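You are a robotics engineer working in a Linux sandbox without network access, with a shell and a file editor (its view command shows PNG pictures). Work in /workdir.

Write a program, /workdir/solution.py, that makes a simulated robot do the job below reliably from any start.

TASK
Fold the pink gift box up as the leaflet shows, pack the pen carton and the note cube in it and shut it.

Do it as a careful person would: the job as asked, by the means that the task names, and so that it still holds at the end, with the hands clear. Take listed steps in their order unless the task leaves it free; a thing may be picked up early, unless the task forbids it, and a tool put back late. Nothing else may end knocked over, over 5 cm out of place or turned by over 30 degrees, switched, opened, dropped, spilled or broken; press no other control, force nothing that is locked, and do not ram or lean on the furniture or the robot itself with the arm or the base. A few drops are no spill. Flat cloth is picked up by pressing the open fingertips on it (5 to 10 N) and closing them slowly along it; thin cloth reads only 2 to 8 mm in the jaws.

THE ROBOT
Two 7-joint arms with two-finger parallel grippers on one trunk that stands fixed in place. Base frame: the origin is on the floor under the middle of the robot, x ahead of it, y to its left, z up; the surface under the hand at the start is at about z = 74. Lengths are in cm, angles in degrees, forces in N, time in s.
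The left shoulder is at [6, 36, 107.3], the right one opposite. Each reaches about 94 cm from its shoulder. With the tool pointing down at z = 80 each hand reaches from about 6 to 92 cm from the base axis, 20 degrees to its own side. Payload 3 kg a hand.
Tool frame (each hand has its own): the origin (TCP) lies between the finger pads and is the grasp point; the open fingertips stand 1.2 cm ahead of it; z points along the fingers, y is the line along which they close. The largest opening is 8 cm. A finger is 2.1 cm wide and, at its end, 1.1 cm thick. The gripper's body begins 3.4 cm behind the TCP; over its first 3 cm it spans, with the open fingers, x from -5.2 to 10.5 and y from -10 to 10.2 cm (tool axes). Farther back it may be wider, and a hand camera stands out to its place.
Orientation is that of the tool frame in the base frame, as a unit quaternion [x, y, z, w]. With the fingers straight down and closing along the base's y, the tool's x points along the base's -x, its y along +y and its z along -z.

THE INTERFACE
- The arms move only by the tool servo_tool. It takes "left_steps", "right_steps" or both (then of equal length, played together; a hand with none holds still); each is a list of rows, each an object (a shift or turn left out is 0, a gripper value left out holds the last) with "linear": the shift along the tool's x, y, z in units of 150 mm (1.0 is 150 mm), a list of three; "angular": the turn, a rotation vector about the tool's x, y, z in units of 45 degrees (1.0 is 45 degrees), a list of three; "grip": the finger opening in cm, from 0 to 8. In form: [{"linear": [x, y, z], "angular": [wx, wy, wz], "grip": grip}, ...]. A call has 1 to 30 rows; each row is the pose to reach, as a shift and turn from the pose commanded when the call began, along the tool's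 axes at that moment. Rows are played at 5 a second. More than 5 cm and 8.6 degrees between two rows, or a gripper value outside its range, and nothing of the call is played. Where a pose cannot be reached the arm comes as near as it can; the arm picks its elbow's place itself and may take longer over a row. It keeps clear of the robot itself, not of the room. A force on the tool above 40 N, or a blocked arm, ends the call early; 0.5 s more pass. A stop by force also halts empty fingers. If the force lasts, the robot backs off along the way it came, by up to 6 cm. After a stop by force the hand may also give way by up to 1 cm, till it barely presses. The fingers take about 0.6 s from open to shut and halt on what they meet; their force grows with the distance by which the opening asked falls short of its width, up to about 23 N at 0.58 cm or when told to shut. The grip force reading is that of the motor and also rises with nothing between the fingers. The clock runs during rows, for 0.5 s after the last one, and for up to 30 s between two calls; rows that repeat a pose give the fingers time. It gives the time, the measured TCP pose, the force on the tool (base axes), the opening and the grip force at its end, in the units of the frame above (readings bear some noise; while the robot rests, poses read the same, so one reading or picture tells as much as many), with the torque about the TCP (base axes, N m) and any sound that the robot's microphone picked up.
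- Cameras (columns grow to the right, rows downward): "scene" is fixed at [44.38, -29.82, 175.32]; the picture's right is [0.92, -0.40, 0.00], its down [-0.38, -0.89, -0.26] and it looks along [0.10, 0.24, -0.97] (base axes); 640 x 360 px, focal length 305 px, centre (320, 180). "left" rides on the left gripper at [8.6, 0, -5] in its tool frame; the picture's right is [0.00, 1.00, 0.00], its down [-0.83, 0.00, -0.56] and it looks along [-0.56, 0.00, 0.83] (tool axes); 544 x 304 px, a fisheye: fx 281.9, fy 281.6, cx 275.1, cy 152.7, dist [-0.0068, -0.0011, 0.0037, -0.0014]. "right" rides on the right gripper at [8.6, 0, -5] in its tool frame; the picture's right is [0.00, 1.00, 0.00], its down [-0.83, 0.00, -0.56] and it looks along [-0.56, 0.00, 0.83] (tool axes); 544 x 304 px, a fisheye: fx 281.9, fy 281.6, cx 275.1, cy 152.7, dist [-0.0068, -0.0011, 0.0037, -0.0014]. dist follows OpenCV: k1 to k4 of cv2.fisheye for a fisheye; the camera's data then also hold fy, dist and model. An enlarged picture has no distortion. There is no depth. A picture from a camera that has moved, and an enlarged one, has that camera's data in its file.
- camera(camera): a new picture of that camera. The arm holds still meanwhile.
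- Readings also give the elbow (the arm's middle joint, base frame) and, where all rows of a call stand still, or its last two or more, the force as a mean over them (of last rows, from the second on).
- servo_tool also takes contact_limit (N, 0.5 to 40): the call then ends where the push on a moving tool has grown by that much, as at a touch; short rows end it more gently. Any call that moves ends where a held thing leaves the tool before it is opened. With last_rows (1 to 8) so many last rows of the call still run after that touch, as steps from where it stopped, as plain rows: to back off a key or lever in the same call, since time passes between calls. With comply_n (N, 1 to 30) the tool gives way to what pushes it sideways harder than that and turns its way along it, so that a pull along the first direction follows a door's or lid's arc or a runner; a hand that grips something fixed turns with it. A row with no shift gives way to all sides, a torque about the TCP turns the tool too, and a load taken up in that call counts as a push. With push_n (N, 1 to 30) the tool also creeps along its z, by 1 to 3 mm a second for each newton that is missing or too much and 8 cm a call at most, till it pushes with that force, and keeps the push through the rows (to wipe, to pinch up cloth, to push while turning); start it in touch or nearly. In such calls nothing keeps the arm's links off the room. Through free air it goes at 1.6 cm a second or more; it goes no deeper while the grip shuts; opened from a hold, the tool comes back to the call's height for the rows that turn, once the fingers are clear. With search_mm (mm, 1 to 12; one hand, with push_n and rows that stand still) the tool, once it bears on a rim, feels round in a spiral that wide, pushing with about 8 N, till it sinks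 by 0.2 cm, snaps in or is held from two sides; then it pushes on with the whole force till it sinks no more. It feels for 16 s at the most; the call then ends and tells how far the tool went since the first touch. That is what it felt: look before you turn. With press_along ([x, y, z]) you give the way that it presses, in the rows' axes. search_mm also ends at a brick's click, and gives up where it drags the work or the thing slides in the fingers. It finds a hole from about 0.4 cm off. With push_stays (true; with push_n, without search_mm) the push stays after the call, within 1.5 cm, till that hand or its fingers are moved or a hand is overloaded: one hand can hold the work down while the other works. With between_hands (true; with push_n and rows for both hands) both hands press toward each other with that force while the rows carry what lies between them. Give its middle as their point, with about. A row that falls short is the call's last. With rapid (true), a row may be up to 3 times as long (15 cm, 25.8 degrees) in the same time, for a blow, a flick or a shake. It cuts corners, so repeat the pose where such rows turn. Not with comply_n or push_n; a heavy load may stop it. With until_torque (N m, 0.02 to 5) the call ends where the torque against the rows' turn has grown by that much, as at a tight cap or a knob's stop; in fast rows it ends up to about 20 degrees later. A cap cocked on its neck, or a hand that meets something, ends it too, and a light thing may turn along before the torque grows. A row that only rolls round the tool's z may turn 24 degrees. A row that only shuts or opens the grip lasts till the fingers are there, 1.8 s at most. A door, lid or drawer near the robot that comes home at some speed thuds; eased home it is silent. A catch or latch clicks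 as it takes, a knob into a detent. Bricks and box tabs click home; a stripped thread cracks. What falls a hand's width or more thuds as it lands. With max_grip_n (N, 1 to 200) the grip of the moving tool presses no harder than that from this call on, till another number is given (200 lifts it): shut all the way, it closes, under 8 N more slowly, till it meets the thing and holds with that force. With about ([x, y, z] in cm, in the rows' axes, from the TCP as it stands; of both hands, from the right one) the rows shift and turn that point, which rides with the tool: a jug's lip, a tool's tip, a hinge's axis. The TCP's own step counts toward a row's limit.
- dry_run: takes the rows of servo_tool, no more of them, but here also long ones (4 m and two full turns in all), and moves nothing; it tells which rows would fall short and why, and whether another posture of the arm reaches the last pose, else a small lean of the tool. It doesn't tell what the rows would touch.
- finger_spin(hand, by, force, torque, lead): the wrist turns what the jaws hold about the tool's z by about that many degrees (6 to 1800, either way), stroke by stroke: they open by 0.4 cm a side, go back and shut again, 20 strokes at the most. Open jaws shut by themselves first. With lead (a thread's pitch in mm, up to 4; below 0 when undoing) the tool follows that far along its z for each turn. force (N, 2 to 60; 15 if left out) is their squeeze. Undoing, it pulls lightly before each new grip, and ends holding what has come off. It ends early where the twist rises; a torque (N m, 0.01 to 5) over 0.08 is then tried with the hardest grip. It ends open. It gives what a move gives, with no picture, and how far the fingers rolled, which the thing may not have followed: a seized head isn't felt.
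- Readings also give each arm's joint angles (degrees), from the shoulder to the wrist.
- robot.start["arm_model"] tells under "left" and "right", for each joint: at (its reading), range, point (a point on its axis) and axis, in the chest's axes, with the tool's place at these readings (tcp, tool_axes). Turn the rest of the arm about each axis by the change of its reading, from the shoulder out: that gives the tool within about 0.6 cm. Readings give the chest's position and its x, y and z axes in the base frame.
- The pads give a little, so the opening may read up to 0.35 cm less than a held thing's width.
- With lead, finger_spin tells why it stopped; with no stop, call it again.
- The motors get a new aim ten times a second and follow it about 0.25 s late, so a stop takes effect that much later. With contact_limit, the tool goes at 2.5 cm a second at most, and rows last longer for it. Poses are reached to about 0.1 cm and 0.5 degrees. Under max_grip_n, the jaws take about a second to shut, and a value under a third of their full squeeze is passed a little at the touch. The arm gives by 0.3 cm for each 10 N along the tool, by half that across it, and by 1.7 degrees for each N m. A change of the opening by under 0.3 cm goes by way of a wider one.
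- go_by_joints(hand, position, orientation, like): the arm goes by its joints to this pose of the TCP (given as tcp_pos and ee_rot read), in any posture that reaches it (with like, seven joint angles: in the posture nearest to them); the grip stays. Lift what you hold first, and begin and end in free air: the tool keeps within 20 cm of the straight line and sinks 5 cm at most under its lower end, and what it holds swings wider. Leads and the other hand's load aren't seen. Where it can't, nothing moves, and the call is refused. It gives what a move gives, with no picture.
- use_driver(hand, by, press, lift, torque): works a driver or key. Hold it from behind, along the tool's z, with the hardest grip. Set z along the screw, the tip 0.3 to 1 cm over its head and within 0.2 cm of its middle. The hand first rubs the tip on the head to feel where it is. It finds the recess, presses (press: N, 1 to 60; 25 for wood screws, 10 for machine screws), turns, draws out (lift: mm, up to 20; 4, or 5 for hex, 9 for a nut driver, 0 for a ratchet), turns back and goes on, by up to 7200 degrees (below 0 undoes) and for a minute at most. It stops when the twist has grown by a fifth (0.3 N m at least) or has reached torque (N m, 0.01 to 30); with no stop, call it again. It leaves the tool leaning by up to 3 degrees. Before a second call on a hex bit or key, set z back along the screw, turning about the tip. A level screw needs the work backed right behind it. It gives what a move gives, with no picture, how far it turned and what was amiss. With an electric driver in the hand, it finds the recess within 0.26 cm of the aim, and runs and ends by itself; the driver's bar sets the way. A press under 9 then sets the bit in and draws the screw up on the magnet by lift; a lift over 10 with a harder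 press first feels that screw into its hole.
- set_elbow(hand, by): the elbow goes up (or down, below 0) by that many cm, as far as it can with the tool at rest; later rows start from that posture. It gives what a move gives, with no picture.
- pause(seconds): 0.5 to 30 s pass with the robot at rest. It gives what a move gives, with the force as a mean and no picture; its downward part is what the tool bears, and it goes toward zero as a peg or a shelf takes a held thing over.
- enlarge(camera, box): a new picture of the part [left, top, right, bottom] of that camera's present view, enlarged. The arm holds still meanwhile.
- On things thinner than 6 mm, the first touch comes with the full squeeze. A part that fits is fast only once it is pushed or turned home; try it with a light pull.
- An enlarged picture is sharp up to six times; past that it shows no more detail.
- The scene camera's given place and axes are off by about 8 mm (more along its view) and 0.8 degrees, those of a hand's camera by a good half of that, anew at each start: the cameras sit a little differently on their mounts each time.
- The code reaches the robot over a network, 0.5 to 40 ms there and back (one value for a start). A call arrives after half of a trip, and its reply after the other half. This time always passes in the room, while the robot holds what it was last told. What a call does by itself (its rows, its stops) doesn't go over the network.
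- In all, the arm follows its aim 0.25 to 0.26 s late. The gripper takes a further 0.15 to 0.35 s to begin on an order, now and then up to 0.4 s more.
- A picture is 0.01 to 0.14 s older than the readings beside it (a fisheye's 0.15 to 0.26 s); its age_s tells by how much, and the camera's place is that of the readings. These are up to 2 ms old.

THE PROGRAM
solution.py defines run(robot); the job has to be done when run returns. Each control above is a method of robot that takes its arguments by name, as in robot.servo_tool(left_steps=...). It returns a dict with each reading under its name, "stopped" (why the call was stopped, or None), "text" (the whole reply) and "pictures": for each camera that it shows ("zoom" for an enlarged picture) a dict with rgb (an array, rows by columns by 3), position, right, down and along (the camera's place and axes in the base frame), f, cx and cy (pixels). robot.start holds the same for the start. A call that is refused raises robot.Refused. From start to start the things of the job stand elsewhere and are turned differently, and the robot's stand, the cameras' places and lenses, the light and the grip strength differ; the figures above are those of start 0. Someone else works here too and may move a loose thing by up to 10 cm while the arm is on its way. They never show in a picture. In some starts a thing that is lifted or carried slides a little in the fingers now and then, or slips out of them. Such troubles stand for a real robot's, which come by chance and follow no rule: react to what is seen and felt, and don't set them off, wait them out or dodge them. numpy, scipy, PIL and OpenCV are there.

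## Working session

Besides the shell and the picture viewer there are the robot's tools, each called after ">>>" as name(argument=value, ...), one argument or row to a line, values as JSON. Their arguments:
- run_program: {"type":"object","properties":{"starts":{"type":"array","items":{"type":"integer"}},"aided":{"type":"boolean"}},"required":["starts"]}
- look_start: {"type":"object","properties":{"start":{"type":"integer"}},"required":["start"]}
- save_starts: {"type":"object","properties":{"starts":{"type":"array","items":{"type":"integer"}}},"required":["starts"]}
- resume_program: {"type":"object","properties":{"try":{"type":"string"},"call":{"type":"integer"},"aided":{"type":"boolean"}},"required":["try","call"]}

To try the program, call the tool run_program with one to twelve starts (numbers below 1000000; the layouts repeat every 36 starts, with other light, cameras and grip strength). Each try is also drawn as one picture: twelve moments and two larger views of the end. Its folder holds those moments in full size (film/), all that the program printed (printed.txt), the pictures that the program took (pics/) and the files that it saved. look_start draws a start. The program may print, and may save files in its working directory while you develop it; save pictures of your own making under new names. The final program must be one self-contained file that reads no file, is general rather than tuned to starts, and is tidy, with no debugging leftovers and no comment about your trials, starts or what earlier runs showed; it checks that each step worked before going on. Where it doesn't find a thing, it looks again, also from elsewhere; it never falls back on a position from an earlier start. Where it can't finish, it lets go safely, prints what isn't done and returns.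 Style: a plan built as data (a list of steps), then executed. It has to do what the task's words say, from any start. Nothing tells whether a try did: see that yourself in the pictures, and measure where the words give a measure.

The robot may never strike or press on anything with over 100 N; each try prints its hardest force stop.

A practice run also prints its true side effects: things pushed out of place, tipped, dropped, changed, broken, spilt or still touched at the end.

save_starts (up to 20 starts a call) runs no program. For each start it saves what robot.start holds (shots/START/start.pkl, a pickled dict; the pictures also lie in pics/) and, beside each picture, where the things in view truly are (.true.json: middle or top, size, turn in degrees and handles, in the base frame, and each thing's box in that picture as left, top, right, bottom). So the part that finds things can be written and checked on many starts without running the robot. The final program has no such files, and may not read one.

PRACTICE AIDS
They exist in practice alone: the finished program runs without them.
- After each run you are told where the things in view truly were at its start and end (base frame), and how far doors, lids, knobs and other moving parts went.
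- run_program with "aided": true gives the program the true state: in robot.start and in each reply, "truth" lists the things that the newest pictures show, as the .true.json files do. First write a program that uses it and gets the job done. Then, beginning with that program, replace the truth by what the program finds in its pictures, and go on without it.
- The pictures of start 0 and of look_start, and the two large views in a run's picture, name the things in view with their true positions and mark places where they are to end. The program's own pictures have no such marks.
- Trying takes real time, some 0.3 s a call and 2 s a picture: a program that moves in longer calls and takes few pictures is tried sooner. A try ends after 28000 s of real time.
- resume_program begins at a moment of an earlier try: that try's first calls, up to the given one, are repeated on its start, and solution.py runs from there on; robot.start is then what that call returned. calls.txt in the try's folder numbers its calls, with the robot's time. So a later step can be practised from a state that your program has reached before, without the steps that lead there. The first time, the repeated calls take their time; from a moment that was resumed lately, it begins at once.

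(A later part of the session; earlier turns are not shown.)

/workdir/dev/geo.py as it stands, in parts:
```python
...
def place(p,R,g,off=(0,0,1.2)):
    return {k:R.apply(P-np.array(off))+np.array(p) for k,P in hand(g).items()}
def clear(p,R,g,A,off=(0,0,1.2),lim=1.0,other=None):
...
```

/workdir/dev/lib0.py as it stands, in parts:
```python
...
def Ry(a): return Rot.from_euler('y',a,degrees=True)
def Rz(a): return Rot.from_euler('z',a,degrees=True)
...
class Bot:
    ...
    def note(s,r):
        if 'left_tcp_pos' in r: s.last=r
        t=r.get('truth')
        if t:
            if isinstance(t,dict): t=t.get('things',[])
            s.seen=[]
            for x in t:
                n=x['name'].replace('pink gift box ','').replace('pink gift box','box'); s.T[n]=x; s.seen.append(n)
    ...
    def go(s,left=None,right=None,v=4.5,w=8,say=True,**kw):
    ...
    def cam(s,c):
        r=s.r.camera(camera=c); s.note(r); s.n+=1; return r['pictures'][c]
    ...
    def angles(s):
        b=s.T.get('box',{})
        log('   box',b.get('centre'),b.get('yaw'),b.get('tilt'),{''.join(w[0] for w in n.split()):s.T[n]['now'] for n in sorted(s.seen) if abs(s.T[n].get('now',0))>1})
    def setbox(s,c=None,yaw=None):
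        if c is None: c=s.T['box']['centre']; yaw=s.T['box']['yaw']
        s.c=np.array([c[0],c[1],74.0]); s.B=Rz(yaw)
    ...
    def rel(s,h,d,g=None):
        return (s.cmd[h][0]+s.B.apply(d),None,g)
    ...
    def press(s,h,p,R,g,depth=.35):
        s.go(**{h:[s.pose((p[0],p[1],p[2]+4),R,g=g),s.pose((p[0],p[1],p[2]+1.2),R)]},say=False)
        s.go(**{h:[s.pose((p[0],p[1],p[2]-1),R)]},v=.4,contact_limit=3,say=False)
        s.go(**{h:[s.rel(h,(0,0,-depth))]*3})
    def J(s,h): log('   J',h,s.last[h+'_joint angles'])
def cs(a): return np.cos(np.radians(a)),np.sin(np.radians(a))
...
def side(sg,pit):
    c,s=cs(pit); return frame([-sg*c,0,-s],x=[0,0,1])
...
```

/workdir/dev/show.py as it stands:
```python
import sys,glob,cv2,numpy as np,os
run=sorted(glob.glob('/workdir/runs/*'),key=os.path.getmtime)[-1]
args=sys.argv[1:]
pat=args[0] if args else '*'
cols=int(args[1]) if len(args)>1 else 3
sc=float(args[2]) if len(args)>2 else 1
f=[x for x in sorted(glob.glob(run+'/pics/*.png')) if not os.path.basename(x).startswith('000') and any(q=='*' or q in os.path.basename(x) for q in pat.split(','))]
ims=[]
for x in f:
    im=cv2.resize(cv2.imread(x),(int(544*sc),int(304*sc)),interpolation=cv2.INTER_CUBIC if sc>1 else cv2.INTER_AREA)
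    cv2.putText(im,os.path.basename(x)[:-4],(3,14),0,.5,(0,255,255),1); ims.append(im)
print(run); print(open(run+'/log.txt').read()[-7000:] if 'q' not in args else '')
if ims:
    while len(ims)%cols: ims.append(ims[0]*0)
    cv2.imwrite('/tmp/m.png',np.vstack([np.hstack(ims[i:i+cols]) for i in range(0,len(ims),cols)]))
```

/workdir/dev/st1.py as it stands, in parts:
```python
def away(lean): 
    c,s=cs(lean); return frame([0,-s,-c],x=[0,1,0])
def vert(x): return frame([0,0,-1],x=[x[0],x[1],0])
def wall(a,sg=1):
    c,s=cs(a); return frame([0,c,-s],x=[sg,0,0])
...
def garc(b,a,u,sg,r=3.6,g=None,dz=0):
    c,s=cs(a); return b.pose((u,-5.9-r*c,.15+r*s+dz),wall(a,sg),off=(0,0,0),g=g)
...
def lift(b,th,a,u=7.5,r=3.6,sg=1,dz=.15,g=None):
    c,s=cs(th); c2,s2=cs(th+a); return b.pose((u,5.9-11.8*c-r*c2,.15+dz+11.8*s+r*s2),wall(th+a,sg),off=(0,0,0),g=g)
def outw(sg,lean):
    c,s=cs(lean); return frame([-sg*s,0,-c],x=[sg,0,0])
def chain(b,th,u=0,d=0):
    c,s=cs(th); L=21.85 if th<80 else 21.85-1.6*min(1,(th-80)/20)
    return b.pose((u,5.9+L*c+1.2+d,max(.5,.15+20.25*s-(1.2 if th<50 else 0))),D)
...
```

>>> resume_program(
  try="022_start8",
  call=18,
  aided=true,
)

```text
start 8: the program ran to its end; ended at 79 s after 22 calls; force stops 0; side effects: desk set flap is still touched; desk set right inner is still touched; picture: runs/027_start8/film.png
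truly, at the start (base frame, cm): pink gift box middle [44.5, 6.1, 74.1], turned -93.0 degrees; pen carton middle [66.5, 27.7, 74.8], turned -132.0 degrees; pink gift box inside top [44.9, 6.1, 74.3], turned -93.0 degrees; note cube middle [40.2, -30.6, 75.2], turned 105.0 degrees; pink gift box right back ear middle [52.4, -6.4, 74.1], turned to 0.0 degrees (shut 90.0, open 0.0); pink gift box right inner wall middle [43.6, -12.6, 74.1], turned to 0.0 degrees (shut 90.0, open 0.0); pink gift box right lid wing middle [61.3, -5.5, 74.1], turned to 0.0 degrees (shut 90.0, open 0.0); pink gift box right wall top middle [43.7, -9.6, 74.1], turned to 0.0 degrees (shut 90.0, open 0.0); pink gift box right outer wall middle [43.9, -6.5, 74.1], turned to -0.0 degrees (shut 90.0, open 0.0); pink gift box left inner wall middle [45.5, 24.8, 74.1], turned to 0.0 degrees (shut 90.0, open 0.0); pink gift box left back ear middle [53.6, 17.8, 74.1], turned to 0.0 degrees (shut 90.0, open 0.0); pink gift box left wall top middle [45.3, 21.8, 74.1], turned to 0.0 degrees (shut 90.0, open 0.0); pink gift box back wall middle [53.2, 5.7, 74.1], turned to -0.0 degrees (shut 90.0, open 0.0); pink gift box left lid wing middle [62.3, 15.9, 74.1], turned to 0.0 degrees (shut 90.0, open 0.0); pink gift box left outer wall middle [45.2, 18.7, 74.1], turned to -0.0 degrees (shut 90.0, open 0.0); pink gift box lid middle [61.7, 5.3, 74.1], turned to -0.0 degrees (shut 90.0, open 0.0)
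truly, at the end (base frame, cm): pink gift box middle [42.6, 2.9, 74.2], turned -91.0 degrees; pen carton middle [66.5, 27.7, 74.8], turned -132.0 degrees; pink gift box inside top [43.0, 2.9, 74.3], turned -91.0 degrees; note cube middle [40.2, -30.6, 75.2], turned 105.0 degrees; pink gift box tuck flap middle [32.8, 3.1, 85.2], turned to 2.6 degrees (shut 90.0, open 0.0); pink gift box right inner wall middle [42.3, -15.8, 74.1], turned to 0.4 degrees (shut 90.0, open 0.0); pink gift box right wall top middle [42.3, -12.8, 74.1], turned to -0.4 degrees (shut 90.0, open 0.0); pink gift box right outer wall middle [42.4, -9.7, 74.1], turned to -0.0 degrees (shut 90.0, open 0.0); pink gift box right back ear middle [46.5, -9.3, 76.0], turned to -1.2 degrees (shut 90.0, open 0.0); pink gift box lid middle [39.7, 2.9, 81.0], turned to 12.3 degrees (shut 90.0, open 0.0); pink gift box right lid wing middle [39.4, -7.8, 81.1], turned to 0.1 degrees (shut 90.0, open 0.0); pink gift box front wall middle [35.4, 3.0, 76.5], turned to 60.5 degrees (shut 90.0, open 0.0); pink gift box right front ear middle [35.2, -9.1, 76.4], turned to 0.0 degrees (shut 90.0, open 0.0); pink gift box left lid wing middle [39.8, 13.6, 81.1], turned to 1.0 degrees (shut 90.0, open 0.0); pink gift box left front ear middle [35.7, 15.1, 76.4], turned to 0.0 degrees (shut 90.0, open 0.0); pink gift box back wall middle [46.5, 2.8, 76.1], turned to 135.9 degrees (shut 90.0, open 0.0)
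truly, parts that move: pink gift box right back ear turns from 90 (shut) to 0 (open) degrees: 0 at the start, -1.2 to 0.2 on the way, -1.2 at the end; pink gift box right inner wall turns from 90 (shut) to 0 (open) degrees: 0 at the start, 0 to 0.4 on the way, 0.4 at the end; pink gift box right lid wing turns from 90 (shut) to 0 (open) degrees: 0 at the start, 0 to 0.1 on the way, 0.1 at the end; pink gift box right wall top turns from 90 (shut) to 0 (open) degrees: 0 at the start, -0.4 to 0 on the way, -0.4 at the end; pink gift box right outer wall turns from 90 (shut) to 0 (open) degrees: -0 at the start, -0 to 0.4 on the way, -0 at the end; pink gift box left inner wall turns from 90 (shut) to 0 (open) degrees: 0 at the start, 0 to 0 on the way, -0 at the end; pink gift box left back ear turns from 90 (shut) to 0 (open) degrees: 0 at the start, 0 to 0.3 on the way, 0.3 at the end; pink gift box left wall top turns from 90 (shut) to 0 (open) degrees: 0 at the start, 0 to 0 on the way, 0 at the end
```

```bash
cd /workdir; python3 dev/show.py '*' 2 1
```

```text
/workdir/runs/027_start8
#1 r tip=[ 7.58 -6.79  2.49] e=0.12 F=[ 0.4 -0.3  2.1] g=0.26
   box [42.7, 2.8, 74.2] -91.0 0 {'fw': 65.7}
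#2 l tip=[-5.98  8.85  5.01] e=0.16 F=[ 0.3 -0.5  0.4] g=3.03
#4 l tip=[-6.17  8.95  0.56] e=0.00 F=[-0.   0.1  1.3] g=3.03 TOUCH
#5 l tip=[-6.15  8.99  0.51] e=0.75 F=[-7.6 -5.9 20. ] g=3.03
   box [42.7, 2.8, 74.2] -91.0 0 {'fw': 65.8}
#6 r tip=[ 7.68  0.83 12.76] e=0.18 F=[ 4.4 -0.7 -1.8] g=0.26
   box [45.5, 2.7, 79.3] -91.0 58 {'bw': 55.8, 'fw': 53.5, 'l': 1.9}
#7 r tip=[ 7.54 -4.89  7.69] e=0.14 F=[ 2.5  1.7 -1. ] g=0.26
   box [43.3, 2.8, 76.6] -92.0 24 {'bw': 24.1, 'fw': 60.1}
   box [43.2, 2.9, 76.6] -91.0 24 {'bw': 23.7, 'fw': 60.8}
#9 l tip=[-15.79  18.    19.95] e=0.22 F=[-0.9 -0.  -0.3] g=0.0
   box [43.2, 2.9, 76.6] -91.0 24 {'bw': 23.8, 'fw': 60.7}
#10 r tip=[ 7.56 -6.84  2.54] e=0.21 F=[ 0.5 -1.5  5.2] g=0.27
   box [42.7, 2.9, 74.1] -91.0 0 {'bw': 21.5, 'fw': 65.6}
#11 r tip=[18.47  0.03  9.97] e=0.05 F=[-0.4 -0.1 -0.4] g=6.98
   box [42.7, 2.9, 74.2] -91.0 0 {'bw': 21.5, 'fw': 60.5}
#15 r tip=[18.54  1.15  0.54] e=0.00 F=[-0.2  0.2 -0.1] g=6.98 TOUCH
#16 r tip=[18.52  1.14  0.46] e=0.72 F=[-0.  -4.4 24.1] g=7.01
   box [42.7, 2.9, 74.2] -91.0 0 {'bw': 21.5, 'fw': 60.5}
#17 l tip=[ 0.24 30.26  4.29] e=0.28 F=[-0.6 -0.3  0.1] g=0.0
   J left [16.2, 58.5, 15.5, 70.7, -17.2, 53.2, 33.7]
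#18 l tip=[ 0.3   7.09 20.28] e=0.33 F=[-0.5  1.4 -0.5] g=0.0
   box [42.6, 2.9, 74.2] -91.0 0 {'bw': 81.6, 'fw': 60.5, 'l': 10.6, 'tf': 2.8}
#20 l tip=[ 0.07 -5.85 15.54] e=0.16 F=[-0.8  0.6  1. ] g=0.0
   box [42.6, 2.9, 74.2] -91.0 0 {'bw': 122.7, 'fw': 60.5, 'l': 9.6, 'tf': 2.7}
#21 l tip=[ 0.19 -9.58 11.76] e=0.22 F=[0.5 1.9 0.5] g=0.0
   box [42.6, 2.9, 74.2] -91.0 0 {'bw': 135.9, 'fw': 60.5, 'l': 12.3, 'rbe': -1.2, 'tf': 2.6}
```

View /tmp/m.png

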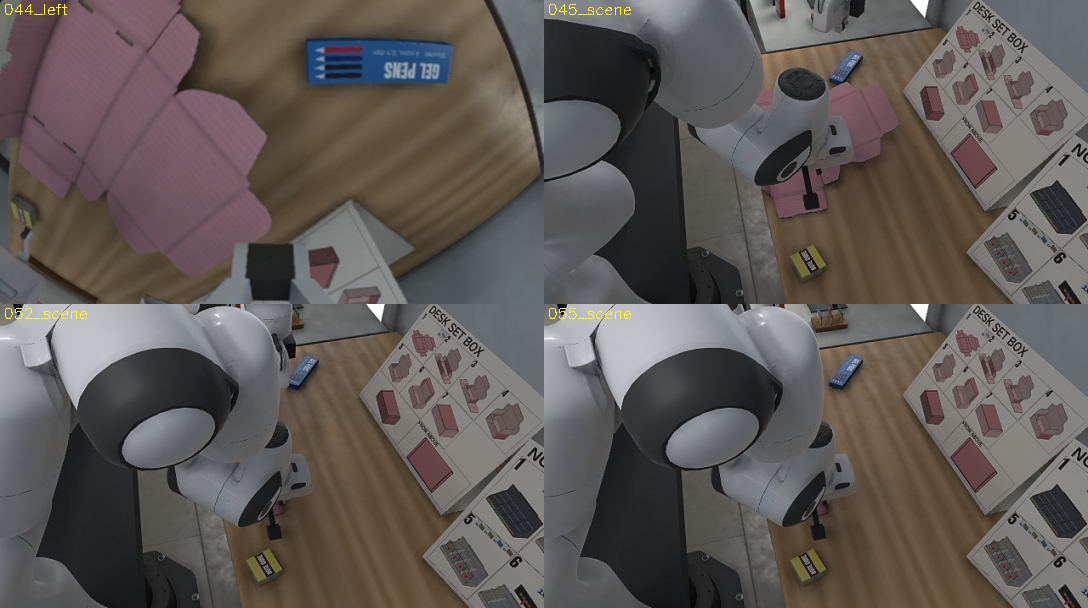

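```bash
cd /workdir
cat >> dev/st1.py <<'E'
def hands(sg): return ('left','right') if sg<0 else ('right','left')
def anch(b,sg,a,th=0,dz=0,g=None,r=3.6,u=5.5,lean=12):
    c,s=cs(th); c2,s2=cs(th+a)
    return b.pose((-sg*u,5.9-11.8*c-r*c2,.15+dz+11.8*s+r*s2),wall(th+a,-sg)*Ry(-lean),off=(0,0,0),g=g)
def earpt(sg,t,e,wa,r=3.7,h=1.7):
    c,s=cs(wa); ce,se=cs(e); w=np.array([0,t*c,s]); n=np.array([0,-t*s,c]); U=np.array([sg,0,0])
    return np.array([sg*9.49,t*5.9,.15])+h*w+r*(U*ce+n*se)+.15*(U*se-n*ce)
def earpose(b,sg,t,e,wa,g):
    q=earpt(sg,t,e,wa); k=np.clip((e-80)/20,0,1)
    return b.pose((q[0]+sg*.6,q[1]-t*(g/2+k*1.0),max(1.7,q[2]-.7)),side(sg,35),g=g)
def stageB4(b):
    b.note(b.r.pause(seconds=12))
    b.go(left=[chain(b,th) for th in range(145,69,-5)]+[b.pose((-3,17,24),D)]); b.angles()
    b.go(right=[b.rel('right',(0,0,3))],say=False)
def grab(b,sg,a0,a1):
    W,A=hands(sg)
    b.go(**{A:[anch(b,sg,a0,r=10,g=5),anch(b,sg,a0)]},v=3); b.go(**{A:[anch(b,sg,a0,g=0)]*4}); b.go(**{A:[anch(b,sg,a,dz=-.3) for a in np.linspace(a0,a1,5)]}); b.angles()
def ears(b,sg,bw=76):
    W,A=hands(sg)
    p=earpose(b,sg,-1,-25,88,4.4)
    b.go(**{W:[(p[0]+b.B.apply([sg*6,0,8]),p[1],4.4),(p[0]+b.B.apply([sg*4,0,0]),p[1]),p]}); b.J(W)
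    b.go(**{W:[earpose(b,sg,-1,e,88,4.4) for e in range(-20,71,10)]+[earpose(b,sg,-1,e,88,g) for e,g in((80,3.5),(90,3),(100,2.5),(110,2.5),(120,2.5),(125,2.5),(125,2.5))]}); b.angles()
    p=earpose(b,sg,1,-25,bw,7)
    b.go(**{W:[b.pose((sg*17,-2,2),side(sg,35),g=7),(p[0]+b.B.apply([sg*4,0,0]),p[1]),p]},v=3); b.angles(); b.cam(W)
    b.go(**{W:[earpose(b,sg,1,e,bw,np.interp(e,(0,50),(7,4.4))) for e in list(range(-20,126,10))+[125]*2]}); b.angles()
    b.note(b.r.pause(seconds=4))
    b.go(**{W:[b.pose((sg*16,0,2.5),side(sg,35),g=4.4),b.pose((sg*25,-3.6,4),side(sg,45),g=0)]},v=2); b.angles(); b.cam(W)
E
cat > /tmp/t.py <<'E'
exec(open('/workdir/dev/geo.py').read())
class Fake:
    B=Rz(0)
    def pose(s,p,R,off=(0,0,1.2),g=None): return (np.array(p,float)-R.apply(off),R,g)
b=Fake(); sg=-1
a=anch(b,sg,88); An=place(a[0],a[1],.3,(0,0,0)); print(a[1].apply([0,0,1]))
for e,g in ((-25,4.4),(0,4.4),(50,4.4),(90,3),(125,2.5)):
    p=earpose(b,sg,-1,e,88,g); print(e,clear(p[0],p[1],g,dict(fw=88,bw=76,lfe=max(e,0)),off=(0,0,0),other=An))
for e,g in ((-25,7),(0,7),(50,4.4),(90,4.4),(125,4.4)):
    p=earpose(b,sg,1,e,76,g); print(e,clear(p[0],p[1],g,dict(fw=88,bw=76,lfe=70,lbe=max(e,0)),off=(0,0,0),other=An))
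E
python3 /tmp/t.py; cat runs/027_start8/calls.txt | tail -3
```

```text
[-0.21  0.03 -0.98]
-25 black/table 0.7, black/liw 0.4, hands 13.3
0 tip/lfe -0.1, finger/lfe -0.1, black/table 0.7, black/liw 0.4, hands 13.5
50 tip/lfe -0.0, black/table 0.7, black/liw 0.4, hands 12.3
90 tip/lfe -0.0, body/lbe -0.1, black/table 0.7, black/liw 0.4, hands 10.1
125 tip/lfe -0.0, body/lbe -0.1, body/llw 0.7, black/table 0.7, black/low 0.5, black/lwt 0.4, black/liw 0.5, hands 8.0
-25 black/table 0.7, black/liw 0.4, hands 13.8
0 tip/lbe -0.1, finger/lbe -0.1, black/table 0.7, black/liw 0.4, hands 13.8
50 tip/lbe -0.0, black/table 0.7, black/liw 0.4, hands 12.4
90 tip/lfe -0.1, tip/lbe -0.0, finger/lfe 0.1, black/table 0.9, black/liw 0.6, hands 10.0
125 tip/lfe 0.2, tip/lbe -0.0, finger/lfe -0.1, body/lfe 0.5, body/llw 0.6, black/table 0.8, black/low 0.6, black/lwt 0.5, black/liw 0.6, hands 8.0
38 77.1 s servo_tool
39 78.8 s servo_tool
40 78.9 s camera
```

```bash
cd /workdir; cat >> dev/st1.py <<'E'
def ears(b,sg,bw=76):
    W,A=hands(sg); S=side(sg,35)
    p=earpose(b,sg,-1,-25,88,3)
    b.go(**{W:[(p[0]+b.B.apply([sg*6,0,8]),p[1],3),(p[0]+b.B.apply([sg*4,0,0]),p[1]),p]}); b.J(W)
    b.go(**{W:[earpose(b,sg,-1,e,88,3) for e in list(range(-20,81,10))+[80]*3]}); b.angles()
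    p=earpose(b,sg,1,-25,bw,7)
    b.go(**{W:[b.pose((sg*17,-1,2),S),b.pose((sg*17,1,2),S,g=7),(p[0]+b.B.apply([sg*4,0,0]),p[1]),p]},v=3); b.angles(); b.cam(W)
    b.go(**{W:[earpose(b,sg,1,e,bw,np.interp(e,(0,50),(7,2))) for e in list(range(-20,81,10))+[80]*3]}); b.angles()
    b.go(**{W:[b.pose((sg*16.5,1,2),S),b.pose((sg*16.5,.2,2),S,g=8)]+[(None,)]*3},v=3); b.angles(); b.cam(W)
    b.go(**{W:[b.pose((sg*u,.2,2),S,g=g) for u,g in((14,8),(13,8),(12.3,7.5),(11.6,6.5),(11,5.5),(10.3,4.8),(9.6,4.4),(9,4.4),(8.3,4.4),(8.3,4.4))]},v=1); b.angles()
    b.note(b.r.pause(seconds=4))
    b.go(**{W:[b.pose((sg*16,0,2.5),S,g=4.4),b.pose((sg*25,-3.6,4),side(sg,45),g=0)]},v=2); b.angles(); b.cam(W)
E
cat dev/st1.py - <<'E' | dev/mk.sh
def run(robot):
    b=Bot(robot); b.setbox([42.6,2.9,0],-91)
    stageB4(b)
    b.go(left=[b.pose((-22,5,20),vert((1,-1))),b.pose((-24,-6,12),side(-1,60))],right=[b.pose((14,-6,12),vert((1,0)),g=5)])
    grab(b,-1,62,88); ears(b,-1)
E
```

```text
(no output)
```

>>> resume_program(
  try="027_start8",
  call=40,
  aided=true,
)

```text
start 8: the program ran to its end; ended at 127 s after 18 calls; force stops 0; side effects: desk set front is still touched; picture: runs/028_start8/film.png
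truly, at the start (base frame, cm): pink gift box middle [44.5, 6.1, 74.1], turned -93.0 degrees; pen carton middle [66.5, 27.7, 74.8], turned -132.0 degrees; pink gift box inside top [44.9, 6.1, 74.3], turned -93.0 degrees; note cube middle [40.2, -30.6, 75.2], turned 105.0 degrees; pink gift box right back ear middle [52.4, -6.4, 74.1], turned to 0.0 degrees (shut 90.0, open 0.0); pink gift box right inner wall middle [43.6, -12.6, 74.1], turned to 0.0 degrees (shut 90.0, open 0.0); pink gift box right lid wing middle [61.3, -5.5, 74.1], turned to 0.0 degrees (shut 90.0, open 0.0); pink gift box right wall top middle [43.7, -9.6, 74.1], turned to 0.0 degrees (shut 90.0, open 0.0); pink gift box right outer wall middle [43.9, -6.5, 74.1], turned to -0.0 degrees (shut 90.0, open 0.0); pink gift box left inner wall middle [45.5, 24.8, 74.1], turned to 0.0 degrees (shut 90.0, open 0.0); pink gift box left back ear middle [53.6, 17.8, 74.1], turned to 0.0 degrees (shut 90.0, open 0.0); pink gift box left wall top middle [45.3, 21.8, 74.1], turned to 0.0 degrees (shut 90.0, open 0.0); pink gift box back wall middle [53.2, 5.7, 74.1], turned to -0.0 degrees (shut 90.0, open 0.0); pink gift box left lid wing middle [62.3, 15.9, 74.1], turned to 0.0 degrees (shut 90.0, open 0.0); pink gift box left outer wall middle [45.2, 18.7, 74.1], turned to -0.0 degrees (shut 90.0, open 0.0); pink gift box lid middle [61.7, 5.3, 74.1], turned to -0.0 degrees (shut 90.0, open 0.0)
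truly, at the end (base frame, cm): pink gift box middle [42.6, 2.9, 74.1], turned -92.0 degrees; pen carton middle [66.5, 27.7, 74.8], turned -132.0 degrees; pink gift box inside top [42.9, 2.9, 74.3], turned -92.0 degrees; note cube middle [40.2, -30.6, 75.2], turned 105.0 degrees; pink gift box front wall middle [36.6, 3.1, 76.9], turned to 88.0 degrees (shut 90.0, open 0.0); pink gift box right front ear middle [36.1, -9.0, 76.8], turned to 0.0 degrees (shut 90.0, open 0.0); pink gift box left inner wall middle [43.2, 21.6, 74.2], turned to -0.0 degrees (shut 90.0, open 0.0); pink gift box right outer wall middle [42.1, -9.7, 74.2], turned to 0.3 degrees (shut 90.0, open 0.0); pink gift box left wall top middle [43.1, 18.6, 74.2], turned to -0.0 degrees (shut 90.0, open 0.0); pink gift box right wall top middle [42.0, -12.8, 74.2], turned to -0.3 degrees (shut 90.0, open 0.0); pink gift box back wall middle [49.1, 2.6, 76.8], turned to 75.9 degrees (shut 90.0, open 0.0); pink gift box right back ear middle [48.7, -9.4, 76.7], turned to -1.2 degrees (shut 90.0, open 0.0); pink gift box left outer wall middle [43.0, 15.5, 74.2], turned to 0.0 degrees (shut 90.0, open 0.0); pink gift box right inner wall middle [41.9, -15.8, 74.2], turned to 0.3 degrees (shut 90.0, open 0.0); pink gift box left front ear middle [39.4, 13.4, 76.9], turned to 69.3 degrees (shut 90.0, open 0.0); pink gift box right lid wing middle [50.7, -8.1, 85.2], turned to 0.1 degrees (shut 90.0, open 0.0)
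truly, parts that move: pink gift box right back ear turns from 90 (shut) to 0 (open) degrees: 0 at the start, -2.7 to 0.2 on the way, -1.2 at the end; pink gift box right inner wall turns from 90 (shut) to 0 (open) degrees: 0 at the start, 0 to 0.4 on the way, 0.3 at the end; pink gift box right lid wing turns from 90 (shut) to 0 (open) degrees: 0 at the start, 0 to 0.1 on the way, 0.1 at the end; pink gift box right wall top turns from 90 (shut) to 0 (open) degrees: 0 at the start, -0.4 to 0 on the way, -0.3 at the end; pink gift box right outer wall turns from 90 (shut) to 0 (open) degrees: -0 at the start, -0 to 0.4 on the way, 0.3 at the end; pink gift box left inner wall turns from 90 (shut) to 0 (open) degrees: 0 at the start, 0 to 0 on the way, -0 at the end; pink gift box left back ear turns from 90 (shut) to 0 (open) degrees: 0 at the start, -5.9 to 109.5 on the way, 109.5 at the end; pink gift box left wall top turns from 90 (shut) to 0 (open) degrees: 0 at the start, 0 to 0 on the way, -0 at the end
```

```bash
cd /workdir; python3 dev/show.py '*' 2 1
```

```text
/workdir/runs/028_start8
#1 l tip=[-3.17 17.   23.8 ] e=0.26 F=[-0.1  0.1  0.3] g=0.0
   box [42.6, 3.0, 74.2] -91.0 0 {'bw': 78.9, 'fw': 60.4, 'lbe': -1.2, 'l': 1.3, 'rbe': -1.2, 'tf': 1.5}
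#3 l tip=[-24.1   -6.02  11.83] e=0.20 F=[-0.   0.1  0.4] g=0.0 r tip=[13.86 -6.09 11.21] e=0.81 F=[-0.4  1.   0.5] g=4.97
#4 r tip=[ 5.3  -7.14  1.71] e=0.59 F=[-0.8  0.1 -0.2] g=4.97
#5 r tip=[ 5.3  -7.18  1.84] e=0.48 F=[0.3 0.5 4.6] g=0.26
#6 r tip=[ 5.24 -6.32  2.06] e=0.40 F=[ 3.9 -4.1 16.5] g=0.27
   box [42.3, 3.0, 74.1] -91.0 0 {'bw': 77.3, 'fw': 88.2, 'rbe': -1.2}
#7 l tip=[-13.49  -6.35   1.6 ] e=0.25 F=[0.1 0.  0. ] g=3.01
   J left [7.3, 23.4, 4.5, 153.0, 98.0, 53.0, 4.0]
#8 l tip=[-10.93  -0.87   1.62] e=0.11 F=[-1.6  0.6  0.7] g=2.99
   box [42.4, 3.0, 74.1] -92.0 0 {'bw': 72.0, 'fw': 88.1, 'lbe': -5.9, 'lfe': 80.7, 'rbe': -1.2}
#9 l tip=[-13.38   4.53   1.65] e=0.09 F=[-0.8  0.3  0.1] g=6.99
   box [42.4, 3.0, 74.1] -92.0 0 {'bw': 72.0, 'fw': 88.1, 'lbe': -1.2, 'lfe': 39.9, 'rbe': -1.2}
#11 l tip=[-10.97   1.79   1.85] e=0.16 F=[-0.4  0.4  0. ] g=2.1
   box [42.4, 3.0, 74.1] -92.0 0 {'bw': 79.9, 'fw': 88.1, 'lbe': 79.1, 'lfe': 39.8, 'rbe': -1.2}
#12 l tip=[-16.56   0.22   1.85] e=0.16 F=[ 0.3 -0.5 -0.6] g=8.0
   box [42.4, 3.0, 74.1] -92.0 0 {'bw': 79.0, 'fw': 88.1, 'lbe': 38.9, 'lfe': 39.8, 'rbe': -1.2}
#14 l tip=[-8.72  0.31  1.91] e=0.44 F=[-6.4  2.5 -1.3] g=4.38
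   box [42.7, 2.8, 74.2] -93.0 0 {'bw': 79.7, 'fw': 88.1, 'lbe': 109.5, 'lfe': 120.9, 'llw': 2.3, 'rbe': -1.2}
#15 l tip=[-25.07  -3.69   3.88] e=0.17 F=[0.4 0.6 0.8] g=0.0
   box [42.6, 2.9, 74.1] -92.0 0 {'bw': 75.9, 'fw': 88.1, 'lfe': 69.3, 'rbe': -1.2}
```

View /tmp/m.png

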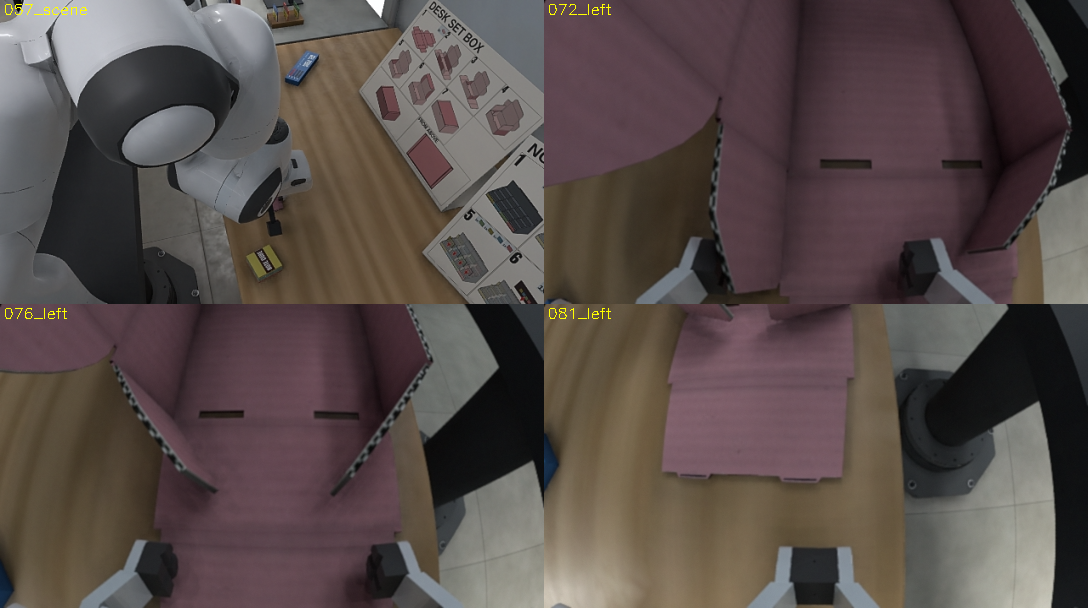

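```bash
cd /workdir; cat >> dev/st1.py <<'E'
def sarc(b,sg,a,p=45,s=1.5,v=-3.3):
    c,sn=cs(a); w=np.array([c,sn]); n=np.array([sn,-c]); cp,sp=cs(p); t=np.array([-cp,-sp]); x=np.array([-sp,cp])
    H=np.array([9.83,.15])+.15*n
    q=H+11.6*w+s*t-1.05*x if a<p else H+(11.6-s)*w-1.05*x
    return b.pose((sg*q[0],v,max(q[1],1.1)),side(sg,p))
def raiseflap(b,sg):
    W,A=hands(sg); S=side(sg,45)
    b.go(**{A:[anch(b,sg,a,th) for a,th in((80,0),(72,0),(68,7),(65,14),(63,20))]}); b.angles()
    b.go(**{W:[b.pose((sg*24,-3.5,1.1),S),b.pose((sg*20.3,-3.5,1.1),S)]},v=1); b.angles(); b.cam(W)
    b.go(**{A:[anch(b,sg,a,th,dz) for a,th,dz in((65,14,0),(68,7,0),(73,0,-.3),(73,0,-.3))]}); b.angles()
    b.go(**{W:[sarc(b,sg,a) for a in range(16,89,4)]+[(None,)]*3}); b.angles(); b.cam(W)
    b.go(**{W:[sarc(b,sg,a) for a in range(80,35,-10)]+[b.pose((sg*24,-3,9),S)]}); b.angles()
def dpose(b,sg,pad,z,g=4.6,v=0): return b.pose((sg*(pad+g/2),v,z),D,g=g)
def roll(b,sg):
    W,A=hands(sg)
    def E(a): c,s=cs(a); return dpose(b,sg,9.83+11.5*c+1.25,.15+11.5*s-1.3)
    b.go(**{W:[b.pose((sg*27,0,11),D,g=4.6),E(25)]}); b.J(W)
    b.go(**{W:[E(a) for a in range(30,86,5)]}); b.angles()
    b.go(**{A:[anch(b,sg,a,0,-.3) for a in (78,83,87)]}); b.angles()
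    b.go(**{W:[dpose(b,sg,*x) for x in((10.85,10.3),(9.3,10),(7.9,9.1))]},v=.6); b.angles()
    b.go(**{W:[dpose(b,sg,*x) for x in((7,7.8),(6.7,6.4))]},v=.6); b.angles(); b.cam(W)
    b.go(**{W:[dpose(b,sg,*x) for x in((6.3,5.2),(6.3,4))]},v=.6); b.angles()
    b.go(**{W:[dpose(b,sg,6.4,2.6)]},v=.6); b.angles(); b.cam(W)
    b.go(**{W:[dpose(b,sg,10.5-g if g>2 else 9.49-g/2,2.6,g) for g in(4,3.5,3,2.5,2,2,2)]}); b.angles()
    b.go(**{W:[b.pose((sg*9.49,0,2.6),D,g=0)]*6}); b.angles(); b.cam(W)
    b.go(**{W:[b.pose((sg*9.49,0,2.6),D,g=4)]*5}); b.angles(); b.cam(W)
E
cat dev/st1.py - <<'E' | dev/mk.sh
def run(robot):
    b=Bot(robot); b.setbox([42.6,2.9,0],-91.5); b.J('right')
    raiseflap(b,-1); roll(b,-1)
E
tail -2 runs/028_start8/calls.txt
```

```text
57 127.4 s servo_tool
58 127.4 s camera
```

>>> resume_program(
  try="028_start8",
  call=58,
  aided=true,
)

```text
start 8: the program ran to its end; ended at 155 s after 15 calls; force stops 1, the hardest at 45 N; side effects: desk set front is still touched; desk set left inner is still touched; picture: runs/029_start8/film.png
truly, at the start (base frame, cm): pink gift box middle [44.5, 6.1, 74.1], turned -93.0 degrees; pen carton middle [66.5, 27.7, 74.8], turned -132.0 degrees; pink gift box inside top [44.9, 6.1, 74.3], turned -93.0 degrees; note cube middle [40.2, -30.6, 75.2], turned 105.0 degrees; pink gift box right back ear middle [52.4, -6.4, 74.1], turned to 0.0 degrees (shut 90.0, open 0.0); pink gift box right inner wall middle [43.6, -12.6, 74.1], turned to 0.0 degrees (shut 90.0, open 0.0); pink gift box right lid wing middle [61.3, -5.5, 74.1], turned to 0.0 degrees (shut 90.0, open 0.0); pink gift box right wall top middle [43.7, -9.6, 74.1], turned to 0.0 degrees (shut 90.0, open 0.0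); pink gift box right outer wall middle [43.9, -6.5, 74.1], turned to -0.0 degrees (shut 90.0, open 0.0); pink gift box left inner wall middle [45.5, 24.8, 74.1], turned to 0.0 degrees (shut 90.0, open 0.0); pink gift box left back ear middle [53.6, 17.8, 74.1], turned to 0.0 degrees (shut 90.0, open 0.0); pink gift box left wall top middle [45.3, 21.8, 74.1], turned to 0.0 degrees (shut 90.0, open 0.0); pink gift box back wall middle [53.2, 5.7, 74.1], turned to -0.0 degrees (shut 90.0, open 0.0); pink gift box left lid wing middle [62.3, 15.9, 74.1], turned to 0.0 degrees (shut 90.0, open 0.0); pink gift box left outer wall middle [45.2, 18.7, 74.1], turned to -0.0 degrees (shut 90.0, open 0.0); pink gift box lid middle [61.7, 5.3, 74.1], turned to -0.0 degrees (shut 90.0, open 0.0)
truly, at the end (base frame, cm): pink gift box middle [42.7, 3.0, 74.2], turned -91.0 degrees; pen carton middle [66.5, 27.7, 74.8], turned -132.0 degrees; pink gift box inside top [43.1, 3.0, 74.3], turned -91.0 degrees; note cube middle [40.2, -30.6, 75.2], turned 105.0 degrees; pink gift box left inner wall middle [42.9, 10.1, 79.3], turned to 90.9 degrees (shut 90.0, open 0.0); pink gift box left wall top middle [43.0, 12.8, 80.0], turned to 21.3 degrees (shut 90.0, open 0.0); pink gift box left outer wall middle [43.0, 12.8, 76.9], turned to 89.0 degrees (shut 90.0, open 0.0); pink gift box left front ear middle [39.5, 12.6, 76.9], turned to 89.4 degrees (shut 90.0, open 0.0); pink gift box left back ear middle [47.5, 12.4, 77.6], turned to 89.8 degrees (shut 90.0, open 0.0); pink gift box front wall middle [36.7, 3.1, 76.9], turned to 86.8 degrees (shut 90.0, open 0.0); pink gift box right front ear middle [36.4, -9.0, 76.8], turned to 0.0 degrees (shut 90.0, open 0.0); pink gift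 box right outer wall middle [42.4, -9.6, 74.2], turned to 0.2 degrees (shut 90.0, open 0.0); pink gift box back wall middle [49.7, 2.8, 76.7], turned to 66.4 degrees (shut 90.0, open 0.0); pink gift box left lid wing middle [53.4, 13.4, 84.6], turned to 1.4 degrees (shut 90.0, open 0.0); pink gift box right wall top middle [42.4, -12.7, 74.2], turned to -0.3 degrees (shut 90.0, open 0.0); pink gift box lid middle [53.1, 2.7, 84.5], turned to 0.5 degrees (shut 90.0, open 0.0)
truly, parts that move: pink gift box right back ear turns from 90 (shut) to 0 (open) degrees: 0 at the start, -2.7 to 0 on the way, -1.1 at the end; pink gift box right inner wall turns from 90 (shut) to 0 (open) degrees: 0 at the start, 0 to 0.4 on the way, 0.3 at the end; pink gift box right lid wing turns from 90 (shut) to 0 (open) degrees: 0 at the start, 0 to 0.1 on the way, 0.1 at the end; pink gift box right wall top turns from 90 (shut) to 0 (open) degrees: 0 at the start, -0.4 to 0 on the way, -0.3 at the end; pink gift box right outer wall turns from 90 (shut) to 0 (open) degrees: -0 at the start, -0 to 0.2 on the way, 0.2 at the end; pink gift box left inner wall turns from 90 (shut) to 0 (open) degrees: 0 at the start, 0 to 90.9 on the way, 90.9 at the end; pink gift box left back ear turns from 90 (shut) to 0 (open) degrees: 0 at the start, 0 to 97.2 on the way, 89.8 at the end; pink gift box left wall top turns from 90 (shut) to 0 (open) degrees: 0 at the start, 0 to 43.4 on the way, 21.3 at the end
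```

```bash
cd /workdir; python3 dev/show.py 'left' 3 .8
```

```text
/workdir/runs/029_start8
   J right [-3.0, 33.1, 35.2, 141.8, -73.2, 8.7, 10.1]
#1 r tip=[ 5.24 -5.35  6.22] e=0.40 F=[-0.3 -0.3  0.1] g=0.29
   box [43.0, 2.9, 76.3] -91.0 20 {'bw': 72.6, 'fw': 62.8, 'lbe': 61.8, 'lfe': 67.9, 'low': 1.1, 'rbe': -1.2}
#2 l tip=[-20.76  -3.31   1.04] e=0.50 F=[-12.1   2.6  -0.5] g=0.0
   box [43.0, 2.5, 76.2] -91.0 19 {'bw': 72.4, 'fw': 64.8, 'lbe': 61.8, 'lfe': 67.9, 'low': 2.9, 'rbe': -1.2}
#4 r tip=[ 5.17 -6.44  1.9 ] e=0.33 F=[ 1.2 -0.1  5.5] g=0.3
   box [42.7, 2.9, 74.1] -92.0 0 {'bw': 72.3, 'fw': 72.8, 'lbe': 61.8, 'lfe': 67.9, 'liw': 6.3, 'low': 10.4, 'lwt': 6.8, 'rbe': -1.2}
#5 l tip=[-11.09  -3.19   9.46] e=0.11 F=[-1.2 -0.6 -0.1] g=0.0
   box [42.5, 3.0, 74.2] -91.0 0 {'bw': 66.8, 'fw': 72.8, 'lbe': 86.1, 'lfe': 86.8, 'liw': 6.7, 'llw': 1.4, 'low': 82.5, 'lwt': 7.6}
#7 l tip=[-23.96  -3.     8.97] e=0.05 F=[0.9 0.  0.3] g=0.0
   box [42.5, 3.0, 74.2] -91.0 0 {'bw': 66.8, 'fw': 72.8, 'lbe': 61.9, 'lfe': 68.0, 'liw': 1.4, 'low': 39.4, 'lwt': 1.4, 'rbe': -1.2}
#8 l tip=[-23.75   0.07   3.64] e=0.11 F=[-0.   0.1 -0.1] g=4.58
   J left [10.0, 13.5, 2.9, 157.4, -5.4, 8.9, 16.7]
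#9 l tip=[-14.42   0.16  10.24] e=0.17 F=[ 0.3  0.9 -0.2] g=4.57
   box [42.5, 3.0, 74.2] -91.0 0 {'bw': 66.1, 'fw': 72.7, 'lbe': 85.0, 'lfe': 86.0, 'liw': 5.0, 'llw': 1.4, 'low': 80.4, 'lwt': 5.8}
#10 r tip=[ 5.13 -5.98  1.95] e=0.35 F=[ 0.8 -2.2  4.7] g=0.3
   box [42.6, 3.1, 74.2] -91.0 0 {'bw': 66.1, 'fw': 87.0, 'lbe': 85.1, 'lfe': 88.4, 'liw': 4.2, 'llw': 1.4, 'low': 80.7, 'lwt': 4.8, 'rbe': -1.2}
#11 l tip=[-10.34   0.16   9.11] e=0.20 F=[-2.8  1.1  0. ] g=4.55
   box [42.7, 3.0, 74.2] -91.0 0 {'bw': 66.1, 'fw': 86.9, 'lbe': 94.7, 'lfe': 90.1, 'liw': 13.8, 'llw': 1.4, 'low': 90.5, 'lwt': 30.1}
#12 l tip=[-8.98  0.14  6.47] e=0.15 F=[-0.2 -0.6  3. ] g=4.58
   box [42.7, 3.0, 74.1] -91.0 0 {'bw': 66.2, 'fw': 86.9, 'lbe': 97.2, 'lfe': 89.7, 'liw': 43.0, 'llw': 1.4, 'low': 90.2, 'lwt': 43.4}
#14 l tip=[-8.55  0.3   4.91] e=0.96 F=[-5.8 -1.2 23.6] g=4.55
   box [42.7, 3.0, 74.1] -91.0 0 {'bw': 66.2, 'fw': 86.9, 'lfe': 90.1, 'liw': 90.3, 'llw': 1.4, 'low': 90.5, 'lwt': 21.9, 'rbe': -1.1}
#15 l tip=[-8.34  0.44  4.85] e=0.00 F=[0.8 0.2 4.7] g=4.65 stopped in row 3 (left hand): the force on the tool passed its limit at 45 N (the readings are from after the 
```

View /tmp/m.png

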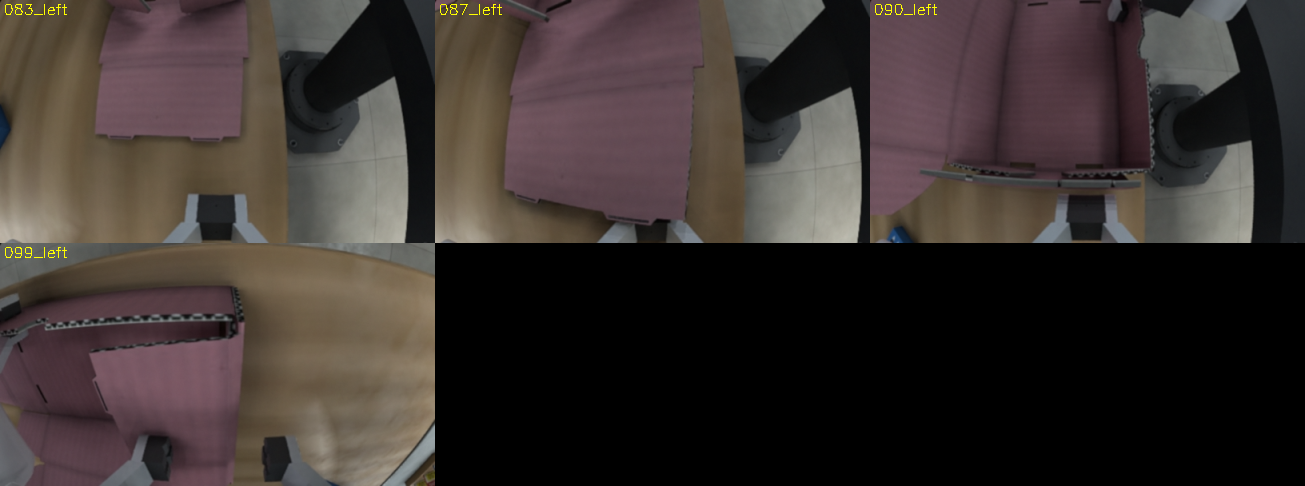

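```bash
cd /workdir
cat >> dev/st1.py <<'E'
def edge(b,a,d=0):
    c,s=cs(a); return b.pose((-7.5,-5.9-5.5*c-.45,.15+5.5*s-.15*c-.15+d),vert((-1,0)))
def stageB2(b):
    b.go(right=[garc(b,a,7.5,1,dz=.15) for a in np.linspace(120,60,8)]); b.angles()
    b.go(left=[b.pose((-12,8,10),vert((-1,1)),g=3),b.pose((-6,9,5),away(15))],say=False)
    b.press('left',(-6,9,.55),away(15),3,.8)
    b.go(right=[lift(b,th,60-th*.15) for th in range(0,61,5)]+[(None,)]*5); b.angles()
    b.go(right=[lift(b,th,60-th*.15) for th in range(60,24,-5)],say=False)
    b.go(left=[b.rel('left',(0,0,2))],v=1,say=False)
    b.go(left=[b.pose((-10,8,14),vert((-1,1)),g=0),b.pose((-14,-3,12),vert((-1,0)))],say=False)
    b.go(right=[lift(b,th,60-th*.15,dz=0) for th in range(25,-1,-5)]+[garc(b,a,7.5,1,dz=.15) for a in np.linspace(60,120,9)]+[(None,)]); b.angles()
    b.go(left=[edge(b,120,4),edge(b,120,1)],say=False); b.go(left=[edge(b,120)]*2,v=.4)
    b.go(right=[garc(b,120,7.5,1,g=2.5)]*4+[garc(b,120,7.5,1,9),b.pose((18.5,0,10),outw(1,12),g=7)],v=2); b.angles()
    b.go(left=[edge(b,a) for a in range(120,145,4)]+[(None,)]); b.angles()
    b.press('right',(18.5,1,.55),outw(1,12),7,.8)
    b.note(b.r.pause(seconds=14)); b.angles()
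    b.go(left=[edge(b,a) for a in range(144,83,-6)]+[edge(b,84,5),b.pose((-8,10,16),vert((-1,-1)))]); b.angles()
def stageB3(b):
    b.go(left=[b.pose((-3,30,16),D),chain(b,15,0,2)],say=False)
    b.go(left=[chain(b,th) for th in range(15,131,5)]+[chain(b,th) for th in range(133,149,3)]); b.angles()
def ears(b,sg,bw=76):
    W,A=hands(sg); S=side(sg,35)
    p=earpose(b,sg,-1,-25,88,3)
    b.go(**{W:[(p[0]+b.B.apply([sg*6,0,8]),p[1],3),(p[0]+b.B.apply([sg*4,0,0]),p[1]),p]+[earpose(b,sg,-1,e,88,3) for e in list(range(-20,71,10))+[70]*4]}); b.angles()
    p=earpose(b,sg,1,-25,bw,7)
    b.go(**{W:[b.pose((sg*17,-1,2),S),b.pose((sg*17,1,2),S,g=7),(p[0]+b.B.apply([sg*4,0,0]),p[1]),p]},v=3,say=False)
    b.go(**{W:[earpose(b,sg,1,e,bw,np.interp(e,(0,50),(7,2))) for e in list(range(-20,81,10))+[80]*3]}); b.angles()
    b.go(**{W:[b.pose((sg*16.5,1,2),S),b.pose((sg*16.5,.2,2),S,g=8)]+[(None,)]*3},v=3,say=False)
    b.go(**{W:[b.pose((sg*u,.2,1.8),S,g=g) for u,g in((14,8),(13,8),(12.3,7.5),(11.6,6.5),(11,6),(10.3,5.4),(9.6,5.4),(9,5.4),(8.7,5.4),(8.7,5.4))]},v=1); b.angles()
    b.note(b.r.pause(seconds=4))
    b.go(**{W:[b.pose((sg*16,0,2.5),S,g=4.4),b.pose((sg*25,-3.6,4),side(sg,45),g=0)]},v=2); b.angles()
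def raiseflap(b,sg):
    W,A=hands(sg); S=side(sg,45)
    b.go(**{A:[anch(b,sg,a,th) for a,th in((80,0),(76,0),(72,7),(70,14),(68,20))]},say=False)
    b.go(**{W:[b.pose((sg*24,-3.5,1.1),S),b.pose((sg*21.1,-3.5,1.1),S)]},v=1); b.angles()
    b.go(**{A:[anch(b,sg,a,th,dz) for a,th,dz in((70,14,0),(72,7,0),(73,0,-.3),(73,0,-.3))]}); b.angles()
    b.go(**{W:[sarc(b,sg,a) for a in range(16,89,4)]+[(None,)]*3}); b.angles()
    b.go(**{W:[sarc(b,sg,a) for a in range(80,35,-10)]+[b.pose((sg*24,-3,9),S)]},say=False)
def knee(b,sg):
    W,A=hands(sg)
    def E(a): c,s=cs(a); return dpose(b,sg,9.83+11.5*c+1.25,.15+11.5*s-1.3,v=-1)
    b.go(**{W:[b.pose((sg*27,0,11),D,g=4.6),E(25)]+[E(a) for a in range(30,86,5)]},say=False)
    b.go(**{A:[anch(b,sg,a,0,-.3) for a in (78,83,88)]}); b.angles()
    b.go(**{W:[dpose(b,sg,*x,v=-1) for x in((10.85,10.3),(9.3,10),(7.9,9.1),(7,7.8),(6.7,6.8))]},v=.6); b.angles()
def lidup(b,sg):
    W,A=hands(sg); V=vert((-sg,0))
    b.go(**{A:[anch(b,sg,88,g=4)]*4+[anch(b,sg,88,r=10),b.pose((-sg*8,-4,25),V,g=0),b.pose((-sg*6.5,18,25),V),b.pose((-sg*6.5,18,18),V)]}); b.angles()
    b.go(**{A:[b.pose((-sg*6.5,12,19.5),V),b.pose((-sg*6.5,6.6,20),V),(None,)]},v=1); b.angles(); b.cam(W)
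def lock(b,sg):
    W,A=hands(sg)
    for x in((6.4,5.6),(6.3,4.8),(6.3,4),(6.4,2.6)):
        r=b.go(**{W:[dpose(b,sg,*x,v=-1)]},v=.4,contact_limit=15); b.angles()
        if r['stopped']: break
    b.cam(W)
    if r['stopped']: return
    b.go(**{W:[dpose(b,sg,10.5-g if g>2 else 9.49-g/2,2.6,g,v=-1) for g in(4,3.5,3,2.5,2,2,2)]}); b.angles()
    b.go(**{W:[b.pose((sg*9.49,-1,2.6),D,g=0)]*6}); b.angles(); b.cam(W)
    b.go(**{W:[b.pose((sg*9.49,-1,2.6),D,g=4)]*5}); b.angles(); b.cam(W)
E
cat dev/st1.py - <<'E' | dev/mk.sh
def run(robot):
    b=Bot(robot); b.setbox([42.5,2.9,0],-91)
    stageB2(b); b.setbox(); stageB3(b); stageB4(b)
    b.go(left=[b.pose((-22,5,20),vert((1,-1))),b.pose((-24,-6,12),side(-1,60))],right=[b.pose((14,-6,12),vert((1,0)),g=5)]); b.J('right')
    b.setbox(); grab(b,-1,84,88); ears(b,-1); b.setbox(); raiseflap(b,-1); b.setbox(); knee(b,-1); lidup(b,-1); lock(b,-1)
E
```

```text
(no output)
```

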